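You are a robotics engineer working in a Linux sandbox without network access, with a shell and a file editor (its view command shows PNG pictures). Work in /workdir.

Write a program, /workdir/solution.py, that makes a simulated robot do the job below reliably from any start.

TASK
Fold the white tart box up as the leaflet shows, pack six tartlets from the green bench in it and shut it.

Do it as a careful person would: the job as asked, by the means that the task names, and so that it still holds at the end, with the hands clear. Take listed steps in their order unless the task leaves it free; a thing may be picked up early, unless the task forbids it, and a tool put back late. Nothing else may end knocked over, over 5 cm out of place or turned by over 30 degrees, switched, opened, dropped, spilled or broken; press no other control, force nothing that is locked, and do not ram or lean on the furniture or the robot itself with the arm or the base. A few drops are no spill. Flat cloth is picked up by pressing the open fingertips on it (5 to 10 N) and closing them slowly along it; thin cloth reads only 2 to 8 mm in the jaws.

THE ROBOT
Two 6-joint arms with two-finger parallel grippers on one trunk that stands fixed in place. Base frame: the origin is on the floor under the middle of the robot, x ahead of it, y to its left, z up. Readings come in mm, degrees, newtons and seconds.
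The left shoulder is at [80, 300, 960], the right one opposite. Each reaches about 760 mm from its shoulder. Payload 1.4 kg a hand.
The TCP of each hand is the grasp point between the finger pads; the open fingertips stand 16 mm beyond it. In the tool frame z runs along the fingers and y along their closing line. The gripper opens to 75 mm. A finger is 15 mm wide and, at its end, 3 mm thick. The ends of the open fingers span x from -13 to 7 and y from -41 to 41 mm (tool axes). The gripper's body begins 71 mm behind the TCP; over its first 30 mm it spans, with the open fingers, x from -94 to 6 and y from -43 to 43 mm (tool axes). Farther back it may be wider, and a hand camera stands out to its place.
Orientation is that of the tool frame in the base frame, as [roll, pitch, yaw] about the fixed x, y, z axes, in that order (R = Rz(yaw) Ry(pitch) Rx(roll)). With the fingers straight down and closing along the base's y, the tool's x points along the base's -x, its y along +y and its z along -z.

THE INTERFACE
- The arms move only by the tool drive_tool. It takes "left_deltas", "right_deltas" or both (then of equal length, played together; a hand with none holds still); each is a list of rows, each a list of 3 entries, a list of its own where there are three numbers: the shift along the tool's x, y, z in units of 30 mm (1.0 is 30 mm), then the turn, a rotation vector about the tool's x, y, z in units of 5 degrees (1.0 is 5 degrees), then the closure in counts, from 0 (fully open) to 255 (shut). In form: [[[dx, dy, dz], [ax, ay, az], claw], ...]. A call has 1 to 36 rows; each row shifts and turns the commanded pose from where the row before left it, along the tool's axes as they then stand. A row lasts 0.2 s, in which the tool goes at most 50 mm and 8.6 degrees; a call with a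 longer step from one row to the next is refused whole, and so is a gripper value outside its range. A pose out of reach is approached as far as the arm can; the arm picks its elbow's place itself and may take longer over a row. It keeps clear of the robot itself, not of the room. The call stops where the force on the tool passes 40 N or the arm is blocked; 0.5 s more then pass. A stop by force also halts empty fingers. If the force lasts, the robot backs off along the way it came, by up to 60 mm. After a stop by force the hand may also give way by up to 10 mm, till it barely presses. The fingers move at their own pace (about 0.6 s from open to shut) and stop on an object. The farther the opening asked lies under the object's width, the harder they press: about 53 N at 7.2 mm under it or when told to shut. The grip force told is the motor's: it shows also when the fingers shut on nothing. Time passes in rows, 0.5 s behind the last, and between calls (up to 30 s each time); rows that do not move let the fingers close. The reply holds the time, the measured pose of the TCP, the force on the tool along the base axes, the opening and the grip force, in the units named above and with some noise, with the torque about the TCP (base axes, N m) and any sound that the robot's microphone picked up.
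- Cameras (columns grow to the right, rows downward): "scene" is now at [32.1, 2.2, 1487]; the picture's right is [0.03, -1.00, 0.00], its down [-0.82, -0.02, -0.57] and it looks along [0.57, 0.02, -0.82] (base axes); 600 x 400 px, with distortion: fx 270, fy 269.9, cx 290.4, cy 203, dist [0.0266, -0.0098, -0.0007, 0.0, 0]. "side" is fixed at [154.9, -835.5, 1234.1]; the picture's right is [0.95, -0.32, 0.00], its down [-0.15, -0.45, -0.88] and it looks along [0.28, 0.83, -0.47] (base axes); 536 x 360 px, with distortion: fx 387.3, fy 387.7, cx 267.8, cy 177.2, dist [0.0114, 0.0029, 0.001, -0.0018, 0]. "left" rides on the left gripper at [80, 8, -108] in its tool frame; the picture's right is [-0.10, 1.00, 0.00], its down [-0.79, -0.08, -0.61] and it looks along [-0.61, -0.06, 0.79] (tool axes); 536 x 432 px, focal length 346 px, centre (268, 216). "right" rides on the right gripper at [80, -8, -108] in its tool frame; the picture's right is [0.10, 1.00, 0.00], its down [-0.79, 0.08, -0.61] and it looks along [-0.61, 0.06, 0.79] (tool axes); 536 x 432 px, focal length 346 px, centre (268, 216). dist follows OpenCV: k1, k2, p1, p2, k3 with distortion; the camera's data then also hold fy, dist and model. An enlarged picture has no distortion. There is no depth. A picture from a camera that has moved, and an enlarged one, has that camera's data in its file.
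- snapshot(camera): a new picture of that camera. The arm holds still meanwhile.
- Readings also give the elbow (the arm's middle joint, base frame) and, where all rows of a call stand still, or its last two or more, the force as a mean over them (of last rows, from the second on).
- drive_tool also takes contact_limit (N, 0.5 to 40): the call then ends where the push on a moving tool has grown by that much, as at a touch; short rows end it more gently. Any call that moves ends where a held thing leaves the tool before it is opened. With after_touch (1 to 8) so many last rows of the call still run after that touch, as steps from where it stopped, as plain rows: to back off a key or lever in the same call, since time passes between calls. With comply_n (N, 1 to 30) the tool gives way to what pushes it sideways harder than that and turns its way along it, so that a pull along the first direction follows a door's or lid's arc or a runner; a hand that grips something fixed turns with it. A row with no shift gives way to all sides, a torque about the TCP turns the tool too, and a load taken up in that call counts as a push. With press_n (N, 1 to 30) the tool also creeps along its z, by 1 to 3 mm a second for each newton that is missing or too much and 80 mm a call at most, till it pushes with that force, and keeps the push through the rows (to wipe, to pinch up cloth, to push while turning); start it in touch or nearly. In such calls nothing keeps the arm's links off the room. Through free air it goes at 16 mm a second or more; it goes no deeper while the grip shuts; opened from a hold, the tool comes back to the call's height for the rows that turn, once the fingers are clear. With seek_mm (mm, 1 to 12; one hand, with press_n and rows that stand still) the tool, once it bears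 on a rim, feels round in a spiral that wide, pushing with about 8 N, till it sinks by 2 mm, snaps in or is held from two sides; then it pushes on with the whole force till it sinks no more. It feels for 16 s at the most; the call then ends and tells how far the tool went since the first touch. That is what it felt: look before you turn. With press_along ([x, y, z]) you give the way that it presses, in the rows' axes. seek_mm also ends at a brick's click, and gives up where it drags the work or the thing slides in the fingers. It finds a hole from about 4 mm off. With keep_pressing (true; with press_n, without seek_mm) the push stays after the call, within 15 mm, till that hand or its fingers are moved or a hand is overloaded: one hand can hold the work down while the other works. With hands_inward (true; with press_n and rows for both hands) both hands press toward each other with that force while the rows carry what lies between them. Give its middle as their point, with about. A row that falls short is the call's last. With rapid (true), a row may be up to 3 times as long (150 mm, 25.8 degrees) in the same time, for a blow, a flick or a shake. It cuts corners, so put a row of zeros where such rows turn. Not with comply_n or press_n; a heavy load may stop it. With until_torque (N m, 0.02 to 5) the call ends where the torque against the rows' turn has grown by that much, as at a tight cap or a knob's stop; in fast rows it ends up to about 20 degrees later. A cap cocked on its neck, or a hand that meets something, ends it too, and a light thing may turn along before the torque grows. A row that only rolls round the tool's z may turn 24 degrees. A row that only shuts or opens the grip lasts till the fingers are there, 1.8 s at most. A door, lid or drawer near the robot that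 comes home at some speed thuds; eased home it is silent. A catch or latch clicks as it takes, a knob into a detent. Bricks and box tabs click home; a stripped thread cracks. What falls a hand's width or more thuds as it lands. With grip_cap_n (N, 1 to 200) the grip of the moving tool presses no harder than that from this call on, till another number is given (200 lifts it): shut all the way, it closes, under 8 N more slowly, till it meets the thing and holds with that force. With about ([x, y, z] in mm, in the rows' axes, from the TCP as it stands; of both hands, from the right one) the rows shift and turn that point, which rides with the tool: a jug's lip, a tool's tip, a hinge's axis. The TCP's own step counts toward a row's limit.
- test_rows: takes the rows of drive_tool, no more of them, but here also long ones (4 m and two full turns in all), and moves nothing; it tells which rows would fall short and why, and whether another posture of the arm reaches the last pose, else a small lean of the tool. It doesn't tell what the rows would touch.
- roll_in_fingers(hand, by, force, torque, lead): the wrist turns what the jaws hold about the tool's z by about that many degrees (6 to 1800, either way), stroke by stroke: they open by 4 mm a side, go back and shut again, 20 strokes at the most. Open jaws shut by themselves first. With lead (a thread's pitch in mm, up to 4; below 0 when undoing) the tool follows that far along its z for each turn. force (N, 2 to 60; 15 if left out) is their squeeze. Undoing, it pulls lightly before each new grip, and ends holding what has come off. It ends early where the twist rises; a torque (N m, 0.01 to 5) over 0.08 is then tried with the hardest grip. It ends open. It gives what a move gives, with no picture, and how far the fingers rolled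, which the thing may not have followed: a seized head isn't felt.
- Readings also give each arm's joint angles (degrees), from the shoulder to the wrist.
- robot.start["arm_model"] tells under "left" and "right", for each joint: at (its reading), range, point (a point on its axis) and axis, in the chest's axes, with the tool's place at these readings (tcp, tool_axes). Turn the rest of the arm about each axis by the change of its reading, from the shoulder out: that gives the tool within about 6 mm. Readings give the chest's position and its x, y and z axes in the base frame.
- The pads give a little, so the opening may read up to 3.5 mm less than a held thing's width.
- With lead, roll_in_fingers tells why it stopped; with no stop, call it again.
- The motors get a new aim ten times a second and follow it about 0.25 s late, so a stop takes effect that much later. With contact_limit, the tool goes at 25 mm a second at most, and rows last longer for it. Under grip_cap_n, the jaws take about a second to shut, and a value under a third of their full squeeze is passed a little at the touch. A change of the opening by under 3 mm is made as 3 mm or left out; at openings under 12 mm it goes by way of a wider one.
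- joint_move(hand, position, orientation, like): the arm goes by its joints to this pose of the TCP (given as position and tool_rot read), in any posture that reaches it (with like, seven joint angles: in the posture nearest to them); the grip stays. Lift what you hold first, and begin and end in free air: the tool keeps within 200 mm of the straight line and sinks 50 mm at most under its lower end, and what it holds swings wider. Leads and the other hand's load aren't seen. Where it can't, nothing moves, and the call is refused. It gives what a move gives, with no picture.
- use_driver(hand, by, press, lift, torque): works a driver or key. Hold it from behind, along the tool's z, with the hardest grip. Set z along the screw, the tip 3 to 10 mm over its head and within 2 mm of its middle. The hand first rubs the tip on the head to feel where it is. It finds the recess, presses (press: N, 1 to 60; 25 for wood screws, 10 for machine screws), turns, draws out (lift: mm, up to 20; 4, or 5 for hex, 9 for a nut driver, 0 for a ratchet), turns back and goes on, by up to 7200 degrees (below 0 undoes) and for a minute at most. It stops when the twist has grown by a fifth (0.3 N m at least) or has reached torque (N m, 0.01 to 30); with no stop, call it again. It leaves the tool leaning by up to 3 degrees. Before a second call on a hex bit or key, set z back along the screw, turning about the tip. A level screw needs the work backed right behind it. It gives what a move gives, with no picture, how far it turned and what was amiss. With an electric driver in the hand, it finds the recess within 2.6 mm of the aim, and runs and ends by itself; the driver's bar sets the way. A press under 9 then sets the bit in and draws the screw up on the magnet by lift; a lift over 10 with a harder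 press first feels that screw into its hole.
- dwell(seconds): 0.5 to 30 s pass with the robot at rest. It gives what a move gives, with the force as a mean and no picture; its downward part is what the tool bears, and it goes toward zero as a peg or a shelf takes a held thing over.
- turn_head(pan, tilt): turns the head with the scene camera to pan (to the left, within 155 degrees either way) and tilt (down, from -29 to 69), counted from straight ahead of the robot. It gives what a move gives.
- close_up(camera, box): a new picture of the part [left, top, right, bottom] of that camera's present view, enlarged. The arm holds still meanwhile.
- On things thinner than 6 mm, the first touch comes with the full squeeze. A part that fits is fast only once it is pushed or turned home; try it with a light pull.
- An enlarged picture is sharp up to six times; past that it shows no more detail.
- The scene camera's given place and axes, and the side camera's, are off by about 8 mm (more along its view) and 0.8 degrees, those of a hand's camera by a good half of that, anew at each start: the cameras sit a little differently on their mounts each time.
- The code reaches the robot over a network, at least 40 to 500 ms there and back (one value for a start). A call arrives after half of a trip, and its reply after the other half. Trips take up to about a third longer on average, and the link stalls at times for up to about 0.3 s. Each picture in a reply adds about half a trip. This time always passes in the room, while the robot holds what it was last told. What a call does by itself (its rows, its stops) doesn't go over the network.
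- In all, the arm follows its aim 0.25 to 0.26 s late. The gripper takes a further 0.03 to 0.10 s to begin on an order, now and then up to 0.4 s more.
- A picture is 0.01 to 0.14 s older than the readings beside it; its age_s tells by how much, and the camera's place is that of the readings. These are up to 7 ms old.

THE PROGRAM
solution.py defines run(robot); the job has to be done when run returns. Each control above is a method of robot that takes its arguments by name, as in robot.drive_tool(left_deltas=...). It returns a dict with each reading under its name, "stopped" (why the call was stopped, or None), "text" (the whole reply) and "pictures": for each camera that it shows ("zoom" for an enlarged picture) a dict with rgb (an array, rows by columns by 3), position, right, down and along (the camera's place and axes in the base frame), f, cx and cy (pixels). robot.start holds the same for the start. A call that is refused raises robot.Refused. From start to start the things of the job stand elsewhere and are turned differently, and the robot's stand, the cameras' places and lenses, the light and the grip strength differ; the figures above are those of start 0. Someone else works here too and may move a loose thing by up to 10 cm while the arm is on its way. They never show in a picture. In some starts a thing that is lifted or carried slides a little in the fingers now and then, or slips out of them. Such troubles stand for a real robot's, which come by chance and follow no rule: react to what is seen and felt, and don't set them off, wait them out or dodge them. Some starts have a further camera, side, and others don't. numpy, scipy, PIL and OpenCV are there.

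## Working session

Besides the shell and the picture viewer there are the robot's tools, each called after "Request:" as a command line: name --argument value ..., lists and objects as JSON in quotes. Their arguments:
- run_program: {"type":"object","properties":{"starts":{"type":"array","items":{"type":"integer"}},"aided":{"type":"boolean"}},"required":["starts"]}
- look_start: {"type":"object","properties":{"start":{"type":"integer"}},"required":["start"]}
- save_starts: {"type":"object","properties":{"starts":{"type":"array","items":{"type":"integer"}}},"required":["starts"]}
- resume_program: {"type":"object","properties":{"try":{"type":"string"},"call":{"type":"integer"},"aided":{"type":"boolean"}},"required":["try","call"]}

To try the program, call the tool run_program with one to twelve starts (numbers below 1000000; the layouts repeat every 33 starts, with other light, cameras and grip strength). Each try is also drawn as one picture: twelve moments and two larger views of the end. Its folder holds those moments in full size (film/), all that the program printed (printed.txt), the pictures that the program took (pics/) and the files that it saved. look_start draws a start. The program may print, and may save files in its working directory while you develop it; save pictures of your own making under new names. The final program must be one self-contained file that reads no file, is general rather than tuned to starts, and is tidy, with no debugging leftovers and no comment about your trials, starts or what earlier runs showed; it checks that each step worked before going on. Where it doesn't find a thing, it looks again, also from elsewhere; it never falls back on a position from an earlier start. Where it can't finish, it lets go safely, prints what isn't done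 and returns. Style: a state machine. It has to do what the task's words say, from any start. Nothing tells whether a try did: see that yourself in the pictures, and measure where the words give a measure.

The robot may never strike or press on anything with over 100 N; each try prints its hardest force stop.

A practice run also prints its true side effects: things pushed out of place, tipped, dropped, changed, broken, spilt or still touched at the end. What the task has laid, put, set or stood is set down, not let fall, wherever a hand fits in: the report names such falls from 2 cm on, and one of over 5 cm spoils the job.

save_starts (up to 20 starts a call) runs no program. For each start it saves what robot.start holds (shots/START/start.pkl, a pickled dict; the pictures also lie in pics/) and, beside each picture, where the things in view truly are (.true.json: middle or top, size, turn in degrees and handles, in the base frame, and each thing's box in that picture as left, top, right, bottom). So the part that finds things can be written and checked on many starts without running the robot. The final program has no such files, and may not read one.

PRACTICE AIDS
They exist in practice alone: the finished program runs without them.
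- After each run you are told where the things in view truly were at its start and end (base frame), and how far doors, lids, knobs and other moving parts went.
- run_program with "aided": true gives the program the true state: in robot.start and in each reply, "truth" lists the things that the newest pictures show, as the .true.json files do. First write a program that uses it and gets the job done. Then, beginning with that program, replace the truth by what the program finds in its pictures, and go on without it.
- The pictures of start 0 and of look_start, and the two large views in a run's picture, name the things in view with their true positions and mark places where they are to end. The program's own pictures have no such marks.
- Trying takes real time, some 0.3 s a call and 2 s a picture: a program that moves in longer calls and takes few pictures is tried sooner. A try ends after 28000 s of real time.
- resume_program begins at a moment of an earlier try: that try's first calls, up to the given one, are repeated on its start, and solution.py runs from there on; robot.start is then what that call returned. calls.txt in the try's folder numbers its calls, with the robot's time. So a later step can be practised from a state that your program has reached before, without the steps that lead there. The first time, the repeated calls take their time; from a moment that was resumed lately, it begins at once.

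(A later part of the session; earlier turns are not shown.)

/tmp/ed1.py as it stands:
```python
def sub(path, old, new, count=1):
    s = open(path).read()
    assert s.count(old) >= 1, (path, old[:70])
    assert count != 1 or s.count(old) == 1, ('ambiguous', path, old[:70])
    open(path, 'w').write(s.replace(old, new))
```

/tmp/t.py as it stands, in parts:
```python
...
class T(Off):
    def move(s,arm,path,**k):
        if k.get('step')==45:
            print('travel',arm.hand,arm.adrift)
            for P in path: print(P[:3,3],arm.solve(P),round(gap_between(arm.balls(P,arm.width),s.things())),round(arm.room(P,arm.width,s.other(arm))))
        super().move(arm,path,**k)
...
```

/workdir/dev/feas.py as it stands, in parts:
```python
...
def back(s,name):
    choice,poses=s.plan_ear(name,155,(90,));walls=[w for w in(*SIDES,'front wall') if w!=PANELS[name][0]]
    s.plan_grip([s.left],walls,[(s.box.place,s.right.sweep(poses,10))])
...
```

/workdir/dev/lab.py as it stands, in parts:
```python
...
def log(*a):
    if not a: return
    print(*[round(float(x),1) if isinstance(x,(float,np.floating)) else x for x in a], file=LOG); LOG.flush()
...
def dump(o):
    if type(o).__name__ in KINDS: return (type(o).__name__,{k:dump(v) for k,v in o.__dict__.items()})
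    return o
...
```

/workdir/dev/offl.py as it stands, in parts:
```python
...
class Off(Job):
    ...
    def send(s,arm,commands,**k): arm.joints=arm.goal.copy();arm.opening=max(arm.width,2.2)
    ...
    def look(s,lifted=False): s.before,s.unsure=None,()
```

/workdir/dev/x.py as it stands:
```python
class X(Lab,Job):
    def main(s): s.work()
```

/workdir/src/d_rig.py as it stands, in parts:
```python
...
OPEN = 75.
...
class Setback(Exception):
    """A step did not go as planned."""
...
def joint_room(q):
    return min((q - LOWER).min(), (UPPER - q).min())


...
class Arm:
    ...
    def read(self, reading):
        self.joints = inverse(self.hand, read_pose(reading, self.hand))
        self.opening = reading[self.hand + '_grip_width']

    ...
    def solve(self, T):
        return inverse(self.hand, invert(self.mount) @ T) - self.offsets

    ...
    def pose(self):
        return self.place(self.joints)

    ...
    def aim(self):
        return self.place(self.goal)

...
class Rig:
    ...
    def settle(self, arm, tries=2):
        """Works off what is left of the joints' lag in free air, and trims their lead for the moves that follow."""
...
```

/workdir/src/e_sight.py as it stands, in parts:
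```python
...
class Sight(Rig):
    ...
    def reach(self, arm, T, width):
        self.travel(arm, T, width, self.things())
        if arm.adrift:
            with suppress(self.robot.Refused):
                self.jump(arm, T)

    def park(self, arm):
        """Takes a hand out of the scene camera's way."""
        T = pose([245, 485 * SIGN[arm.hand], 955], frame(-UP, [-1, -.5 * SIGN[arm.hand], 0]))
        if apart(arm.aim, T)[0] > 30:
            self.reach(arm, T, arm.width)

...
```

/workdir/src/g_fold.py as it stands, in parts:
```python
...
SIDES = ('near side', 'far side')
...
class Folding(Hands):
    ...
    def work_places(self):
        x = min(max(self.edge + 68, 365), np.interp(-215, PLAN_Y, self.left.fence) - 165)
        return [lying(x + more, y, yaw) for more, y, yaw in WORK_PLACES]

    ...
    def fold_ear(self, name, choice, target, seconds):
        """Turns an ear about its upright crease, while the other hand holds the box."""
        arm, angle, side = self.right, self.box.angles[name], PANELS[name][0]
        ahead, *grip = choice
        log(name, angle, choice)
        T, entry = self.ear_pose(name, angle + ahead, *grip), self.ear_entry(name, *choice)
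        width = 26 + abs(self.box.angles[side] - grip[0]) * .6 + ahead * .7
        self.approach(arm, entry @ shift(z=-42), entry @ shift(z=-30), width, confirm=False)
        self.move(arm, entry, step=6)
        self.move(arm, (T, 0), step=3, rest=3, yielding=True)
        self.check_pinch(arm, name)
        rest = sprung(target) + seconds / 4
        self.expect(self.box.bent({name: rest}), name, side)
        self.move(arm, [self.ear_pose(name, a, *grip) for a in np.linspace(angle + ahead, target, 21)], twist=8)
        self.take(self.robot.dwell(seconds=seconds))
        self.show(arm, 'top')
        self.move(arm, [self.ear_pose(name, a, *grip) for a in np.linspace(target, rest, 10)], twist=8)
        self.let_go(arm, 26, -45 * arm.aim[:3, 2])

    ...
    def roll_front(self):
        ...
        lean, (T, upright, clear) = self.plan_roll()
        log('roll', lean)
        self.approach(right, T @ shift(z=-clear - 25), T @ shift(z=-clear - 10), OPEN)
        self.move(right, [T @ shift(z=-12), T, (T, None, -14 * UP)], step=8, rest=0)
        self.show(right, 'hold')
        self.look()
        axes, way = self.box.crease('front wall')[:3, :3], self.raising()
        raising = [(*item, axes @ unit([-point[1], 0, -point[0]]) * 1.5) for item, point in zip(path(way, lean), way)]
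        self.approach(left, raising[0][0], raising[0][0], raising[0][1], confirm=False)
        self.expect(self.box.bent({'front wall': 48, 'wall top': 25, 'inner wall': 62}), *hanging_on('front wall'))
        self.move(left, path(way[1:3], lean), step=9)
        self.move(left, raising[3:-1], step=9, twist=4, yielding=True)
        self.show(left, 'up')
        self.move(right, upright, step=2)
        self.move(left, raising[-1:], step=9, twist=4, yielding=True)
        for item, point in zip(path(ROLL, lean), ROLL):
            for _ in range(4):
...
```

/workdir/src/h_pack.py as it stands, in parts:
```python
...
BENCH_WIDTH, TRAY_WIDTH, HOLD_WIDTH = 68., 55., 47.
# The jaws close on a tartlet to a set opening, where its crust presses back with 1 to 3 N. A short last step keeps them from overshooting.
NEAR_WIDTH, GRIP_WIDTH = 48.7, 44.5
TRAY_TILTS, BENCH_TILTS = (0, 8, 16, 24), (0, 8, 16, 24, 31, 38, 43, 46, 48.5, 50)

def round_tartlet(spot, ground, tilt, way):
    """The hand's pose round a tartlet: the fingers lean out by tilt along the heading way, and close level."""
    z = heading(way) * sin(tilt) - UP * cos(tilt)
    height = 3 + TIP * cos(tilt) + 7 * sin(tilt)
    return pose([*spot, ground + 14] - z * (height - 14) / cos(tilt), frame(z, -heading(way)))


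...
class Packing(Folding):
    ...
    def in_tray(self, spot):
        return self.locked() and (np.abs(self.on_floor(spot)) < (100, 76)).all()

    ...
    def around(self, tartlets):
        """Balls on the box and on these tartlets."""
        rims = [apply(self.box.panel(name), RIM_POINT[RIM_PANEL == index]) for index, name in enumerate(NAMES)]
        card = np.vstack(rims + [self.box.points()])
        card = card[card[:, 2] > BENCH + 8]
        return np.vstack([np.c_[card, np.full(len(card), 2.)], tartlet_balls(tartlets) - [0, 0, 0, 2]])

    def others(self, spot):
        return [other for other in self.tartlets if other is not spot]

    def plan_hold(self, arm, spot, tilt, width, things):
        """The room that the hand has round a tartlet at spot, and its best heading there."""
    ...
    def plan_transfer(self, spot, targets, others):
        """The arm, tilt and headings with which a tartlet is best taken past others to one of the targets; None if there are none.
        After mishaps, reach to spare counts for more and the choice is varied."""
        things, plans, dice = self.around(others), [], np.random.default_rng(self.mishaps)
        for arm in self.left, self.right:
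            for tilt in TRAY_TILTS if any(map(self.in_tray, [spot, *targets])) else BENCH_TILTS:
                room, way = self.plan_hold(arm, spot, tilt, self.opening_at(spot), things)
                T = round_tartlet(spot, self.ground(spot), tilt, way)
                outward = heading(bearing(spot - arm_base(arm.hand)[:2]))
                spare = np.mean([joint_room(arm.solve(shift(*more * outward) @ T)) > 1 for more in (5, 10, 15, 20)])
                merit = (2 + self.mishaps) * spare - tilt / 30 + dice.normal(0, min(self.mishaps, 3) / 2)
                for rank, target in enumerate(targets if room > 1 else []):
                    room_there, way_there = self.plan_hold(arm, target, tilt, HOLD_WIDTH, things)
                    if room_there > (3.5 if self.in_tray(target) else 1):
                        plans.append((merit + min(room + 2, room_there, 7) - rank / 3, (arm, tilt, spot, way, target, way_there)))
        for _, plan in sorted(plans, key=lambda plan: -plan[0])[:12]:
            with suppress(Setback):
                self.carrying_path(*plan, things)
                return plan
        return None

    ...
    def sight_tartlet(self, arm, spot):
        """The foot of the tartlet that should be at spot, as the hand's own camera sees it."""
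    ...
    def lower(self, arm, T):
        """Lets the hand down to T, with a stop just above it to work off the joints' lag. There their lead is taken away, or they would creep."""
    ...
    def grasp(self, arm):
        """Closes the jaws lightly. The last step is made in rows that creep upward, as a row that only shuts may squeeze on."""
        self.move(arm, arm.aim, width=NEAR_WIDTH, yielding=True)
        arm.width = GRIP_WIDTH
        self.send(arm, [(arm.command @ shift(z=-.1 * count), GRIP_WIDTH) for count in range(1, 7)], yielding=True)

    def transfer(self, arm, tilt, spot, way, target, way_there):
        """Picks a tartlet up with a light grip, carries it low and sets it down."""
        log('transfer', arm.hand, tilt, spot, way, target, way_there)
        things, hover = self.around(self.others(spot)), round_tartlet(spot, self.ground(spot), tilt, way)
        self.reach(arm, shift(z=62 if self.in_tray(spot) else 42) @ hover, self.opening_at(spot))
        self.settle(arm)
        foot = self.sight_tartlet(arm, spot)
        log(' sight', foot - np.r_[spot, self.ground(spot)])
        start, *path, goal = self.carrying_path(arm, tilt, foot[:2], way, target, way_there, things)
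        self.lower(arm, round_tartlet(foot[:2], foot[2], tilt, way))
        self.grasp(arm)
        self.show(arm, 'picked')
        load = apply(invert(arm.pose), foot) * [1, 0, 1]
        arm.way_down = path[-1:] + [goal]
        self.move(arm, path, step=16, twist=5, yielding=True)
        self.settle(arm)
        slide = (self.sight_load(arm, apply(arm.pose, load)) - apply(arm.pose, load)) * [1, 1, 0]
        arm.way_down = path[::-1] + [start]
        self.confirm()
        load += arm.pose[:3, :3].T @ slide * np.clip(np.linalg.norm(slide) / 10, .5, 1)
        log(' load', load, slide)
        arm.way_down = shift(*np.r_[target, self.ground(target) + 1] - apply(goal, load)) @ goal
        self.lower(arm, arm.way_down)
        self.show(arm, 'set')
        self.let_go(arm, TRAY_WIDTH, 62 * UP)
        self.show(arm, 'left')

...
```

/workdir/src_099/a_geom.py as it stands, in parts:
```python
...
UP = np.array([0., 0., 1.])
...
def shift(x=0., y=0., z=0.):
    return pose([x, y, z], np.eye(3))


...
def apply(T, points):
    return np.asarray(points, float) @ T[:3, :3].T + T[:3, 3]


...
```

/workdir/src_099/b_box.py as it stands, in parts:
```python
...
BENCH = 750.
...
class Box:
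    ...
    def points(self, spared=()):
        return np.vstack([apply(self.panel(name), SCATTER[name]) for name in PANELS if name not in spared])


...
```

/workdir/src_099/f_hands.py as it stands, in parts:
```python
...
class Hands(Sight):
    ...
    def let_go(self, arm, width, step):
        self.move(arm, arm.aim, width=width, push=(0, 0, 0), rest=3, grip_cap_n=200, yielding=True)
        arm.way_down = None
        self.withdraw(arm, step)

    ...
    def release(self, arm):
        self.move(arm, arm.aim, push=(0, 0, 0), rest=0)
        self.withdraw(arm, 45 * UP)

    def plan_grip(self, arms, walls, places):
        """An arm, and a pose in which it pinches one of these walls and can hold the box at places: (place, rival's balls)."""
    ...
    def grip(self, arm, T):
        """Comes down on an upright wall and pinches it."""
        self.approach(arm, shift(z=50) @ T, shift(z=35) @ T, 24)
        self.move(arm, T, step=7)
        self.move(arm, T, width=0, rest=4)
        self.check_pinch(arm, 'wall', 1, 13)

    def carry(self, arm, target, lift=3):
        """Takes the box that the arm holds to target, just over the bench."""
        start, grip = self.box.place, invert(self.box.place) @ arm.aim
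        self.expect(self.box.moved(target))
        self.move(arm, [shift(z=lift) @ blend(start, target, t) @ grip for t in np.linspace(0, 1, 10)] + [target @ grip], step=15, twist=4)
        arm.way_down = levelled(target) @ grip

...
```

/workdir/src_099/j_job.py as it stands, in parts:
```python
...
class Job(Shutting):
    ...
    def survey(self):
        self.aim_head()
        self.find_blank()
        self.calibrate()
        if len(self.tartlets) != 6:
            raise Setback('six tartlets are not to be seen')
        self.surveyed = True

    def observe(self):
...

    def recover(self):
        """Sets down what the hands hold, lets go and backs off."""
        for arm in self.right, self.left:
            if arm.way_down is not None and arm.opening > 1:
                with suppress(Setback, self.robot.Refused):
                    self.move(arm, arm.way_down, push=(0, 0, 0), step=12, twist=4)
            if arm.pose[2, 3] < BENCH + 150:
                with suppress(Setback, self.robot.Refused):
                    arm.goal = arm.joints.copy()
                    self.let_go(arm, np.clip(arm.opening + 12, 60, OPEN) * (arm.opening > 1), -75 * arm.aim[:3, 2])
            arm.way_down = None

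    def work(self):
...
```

```bash
cd /workdir && cp -r src src_109 && cat /tmp/ed1.py && cat > /tmp/e.py <<'E'
exec(open('/tmp/ed1.py').read())
sub('src/h_pack.py','''# The jaws close on a tartlet to a set opening, where its crust presses back with 1 to 3 N. A short last step keeps them from overshooting.
NEAR_WIDTH, GRIP_WIDTH = 48.7, 44.5
''','''# The grip on a tartlet has two limits: a cap on its force, and an opening at which the crust is still far from a dent.
NEAR_WIDTH, GRIP_WIDTH, GRIP_FORCE = 53., 41.5, 1.7
''')
sub('src/h_pack.py','''        """Closes the jaws lightly. The last step is made in rows that creep upward, as a row that only shuts may squeeze on."""
        self.move(arm, arm.aim, width=NEAR_WIDTH, yielding=True)
        arm.width = GRIP_WIDTH
        self.send(arm, [(arm.command @ shift(z=-.1 * count), GRIP_WIDTH) for count in range(1, 7)], yielding=True)
''','''        self.move(arm, arm.aim, width=NEAR_WIDTH, yielding=True)
        self.move(arm, arm.aim, width=GRIP_WIDTH, rest=5, grip_cap_n=GRIP_FORCE, yielding=True)

    def check_load(self, arm):
        """So light a grip is lost in a reading's noise now and then, so it is read up to four times."""
        if not any(self.robot.dwell(seconds=.5)[arm.hand + '_gripper_force'] > .5 for _ in range(4)):
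            arm.way_down = None
            raise Setback('the jaws hold no tartlet')
''')
sub('src/h_pack.py','''        self.settle(arm)
        slide = (''','''        self.settle(arm)
        self.check_load(arm)
        slide = (''')
sub('src/h_pack.py','room_there > (3.5 if self.in_tray(target) else 1)','room_there > max(3.5 * self.in_tray(target) - self.mishaps, 1)')
sub('src/h_pack.py','After mishaps, reach to spare counts for more and the choice is varied.','After mishaps, reach to spare counts for more, less room will do and the choice is varied.')
sub('src/g_fold.py',"entry @ shift(z=-30), width, confirm=False)","entry @ shift(z=-30), width)")
sub('src/g_fold.py',"raising[0][1], confirm=False)","raising[0][1])")
sub('src/j_job.py','''    def recover(self):
        """Sets down what the hands hold, lets go and backs off."""
        for arm in self.right, self.left:
            if arm.way_down is not None and arm.opening > 1:
                with suppress(Setback, self.robot.Refused):
                    self.move(arm, arm.way_down, push=(0, 0, 0), step=12, twist=4)
            if arm.pose[2, 3] < BENCH + 150:
                with suppress(Setback, self.robot.Refused):
                    arm.goal = arm.joints.copy()
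                    self.let_go(arm, np.clip(arm.opening + 12, 60, OPEN) * (arm.opening > 1), -75 * arm.aim[:3, 2])
            arm.way_down = None
''','''    def back_off(self, arm):
        """Sets down what a hand holds, lets go and draws back."""
        if arm.way_down is not None and arm.opening > 1:
            with suppress(Setback, self.robot.Refused):
                self.move(arm, arm.way_down, push=(0, 0, 0), step=12, twist=4)
        if arm.pose[2, 3] < BENCH + 150:
            with suppress(Setback, self.robot.Refused):
                arm.goal = arm.joints.copy()
                self.let_go(arm, np.clip(arm.opening + 12, 60, OPEN) * (arm.opening > 1), -75 * arm.aim[:3, 2])
        arm.way_down = None

    def rescue(self):
        """Carries the box back if it has been pushed over the bench's edge and only the left fingertips keep it up."""
        self.back_off(self.right)
        self.park(self.right)
        self.look()
        if self.box.points()[:, 0].mean() < self.edge + 20:
            place = self.work_places()[0]
            self.grip(*self.plan_grip([self.right], SIDES, [(place, None)]))
            self.release(self.left)
            self.park(self.left)
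            self.carry(self.right, place)
            self.let_go(self.right, 24, 50 * UP)

    def recover(self):
        if self.left.push[2] < -5 and self.left.opening < 1:
            with suppress(Setback, self.robot.Refused):
                self.rescue()
        self.back_off(self.right)
        self.back_off(self.left)
''')
E
python3 /tmp/e.py && cat > dev/x_pinch110.py <<'E'
class X(Lab,Job):
    def true(s,spot):
        p=apply(s.G,np.array(s.robot.tarts)[:,:3]); return p[np.linalg.norm(p[:,:2]-spot[:2],axis=1).argmin()]
    def wg(s,arm): return (arm.opening,s.reading[arm.hand+'_gripper_force'])
    def main(s):
        for _ in range(3):
            try: s.survey(); break
            except Setback: pass
        s.observe()
        dice=np.random.default_rng(1); out=[]
        for n,spot in enumerate(list(s.tartlets)):
            things=s.around(s.others(spot)); plans=[]
            for arm in s.left,s.right:
                for tilt in (0,8,16,24,31,38):
                    room,way=s.plan_hold(arm,spot,tilt,68,things)
                    if room>4: plans.append((min(room,8)-tilt/30,len(plans),arm,tilt,way))
            if not plans: continue
            _,_,arm,tilt,way=max(plans)
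            try:
                s.reach(arm,shift(z=42)@round_tartlet(spot,BENCH,tilt,way),68); s.settle(arm)
                foot=s.sight_tartlet(arm,spot); T=round_tartlet(foot[:2],foot[2],tilt,way); s.lower(arm,T); p0=s.true(foot)
                for i in range(15):
                    p=s.true(p0); P=round_tartlet(foot[:2]+(p-p0)[:2],foot[2],tilt,way+dice.uniform(-14,14))
                    if joint_room(arm.solve(P))<2: P=T
                    s.move(arm,[(arm.aim,62)]*2+[P,P],rest=0,yielding=True)
                    s.grasp(arm); a=s.wg(arm); z=arm.pose[2,3]
                    s.move(arm,[shift(z=z)@P for z in (4,8,12)],yielding=True); b=s.wg(arm); up=(arm.pose[2,3]-z,s.true(p0)[2]-p0[2])
                    s.move(arm,[shift(z=z)@P for z in (8,4,1)],rest=0,yielding=True); c=s.wg(arm)
                    s.move(arm,arm.aim,width=55,rest=2,grip_cap_n=200,yielding=True)
                    out.append((n,i,*a,*b,*c,*up)); pickle.dump(out,open('pinch.pkl','wb'))
                s.let_go(arm,60,62*UP); s.park(arm)
            except Setback as e:
                log('setback',e); s.recover(); s.park(arm)
E
cp dev/x_pinch110.py dev/x.py && sh dev/mk.sh
```

```text
def sub(path, old, new, count=1):
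    s = open(path).read()
    assert s.count(old) >= 1, (path, old[:70])
    assert count != 1 or s.count(old) == 1, ('ambiguous', path, old[:70])
    open(path, 'w').write(s.replace(old, new))
```

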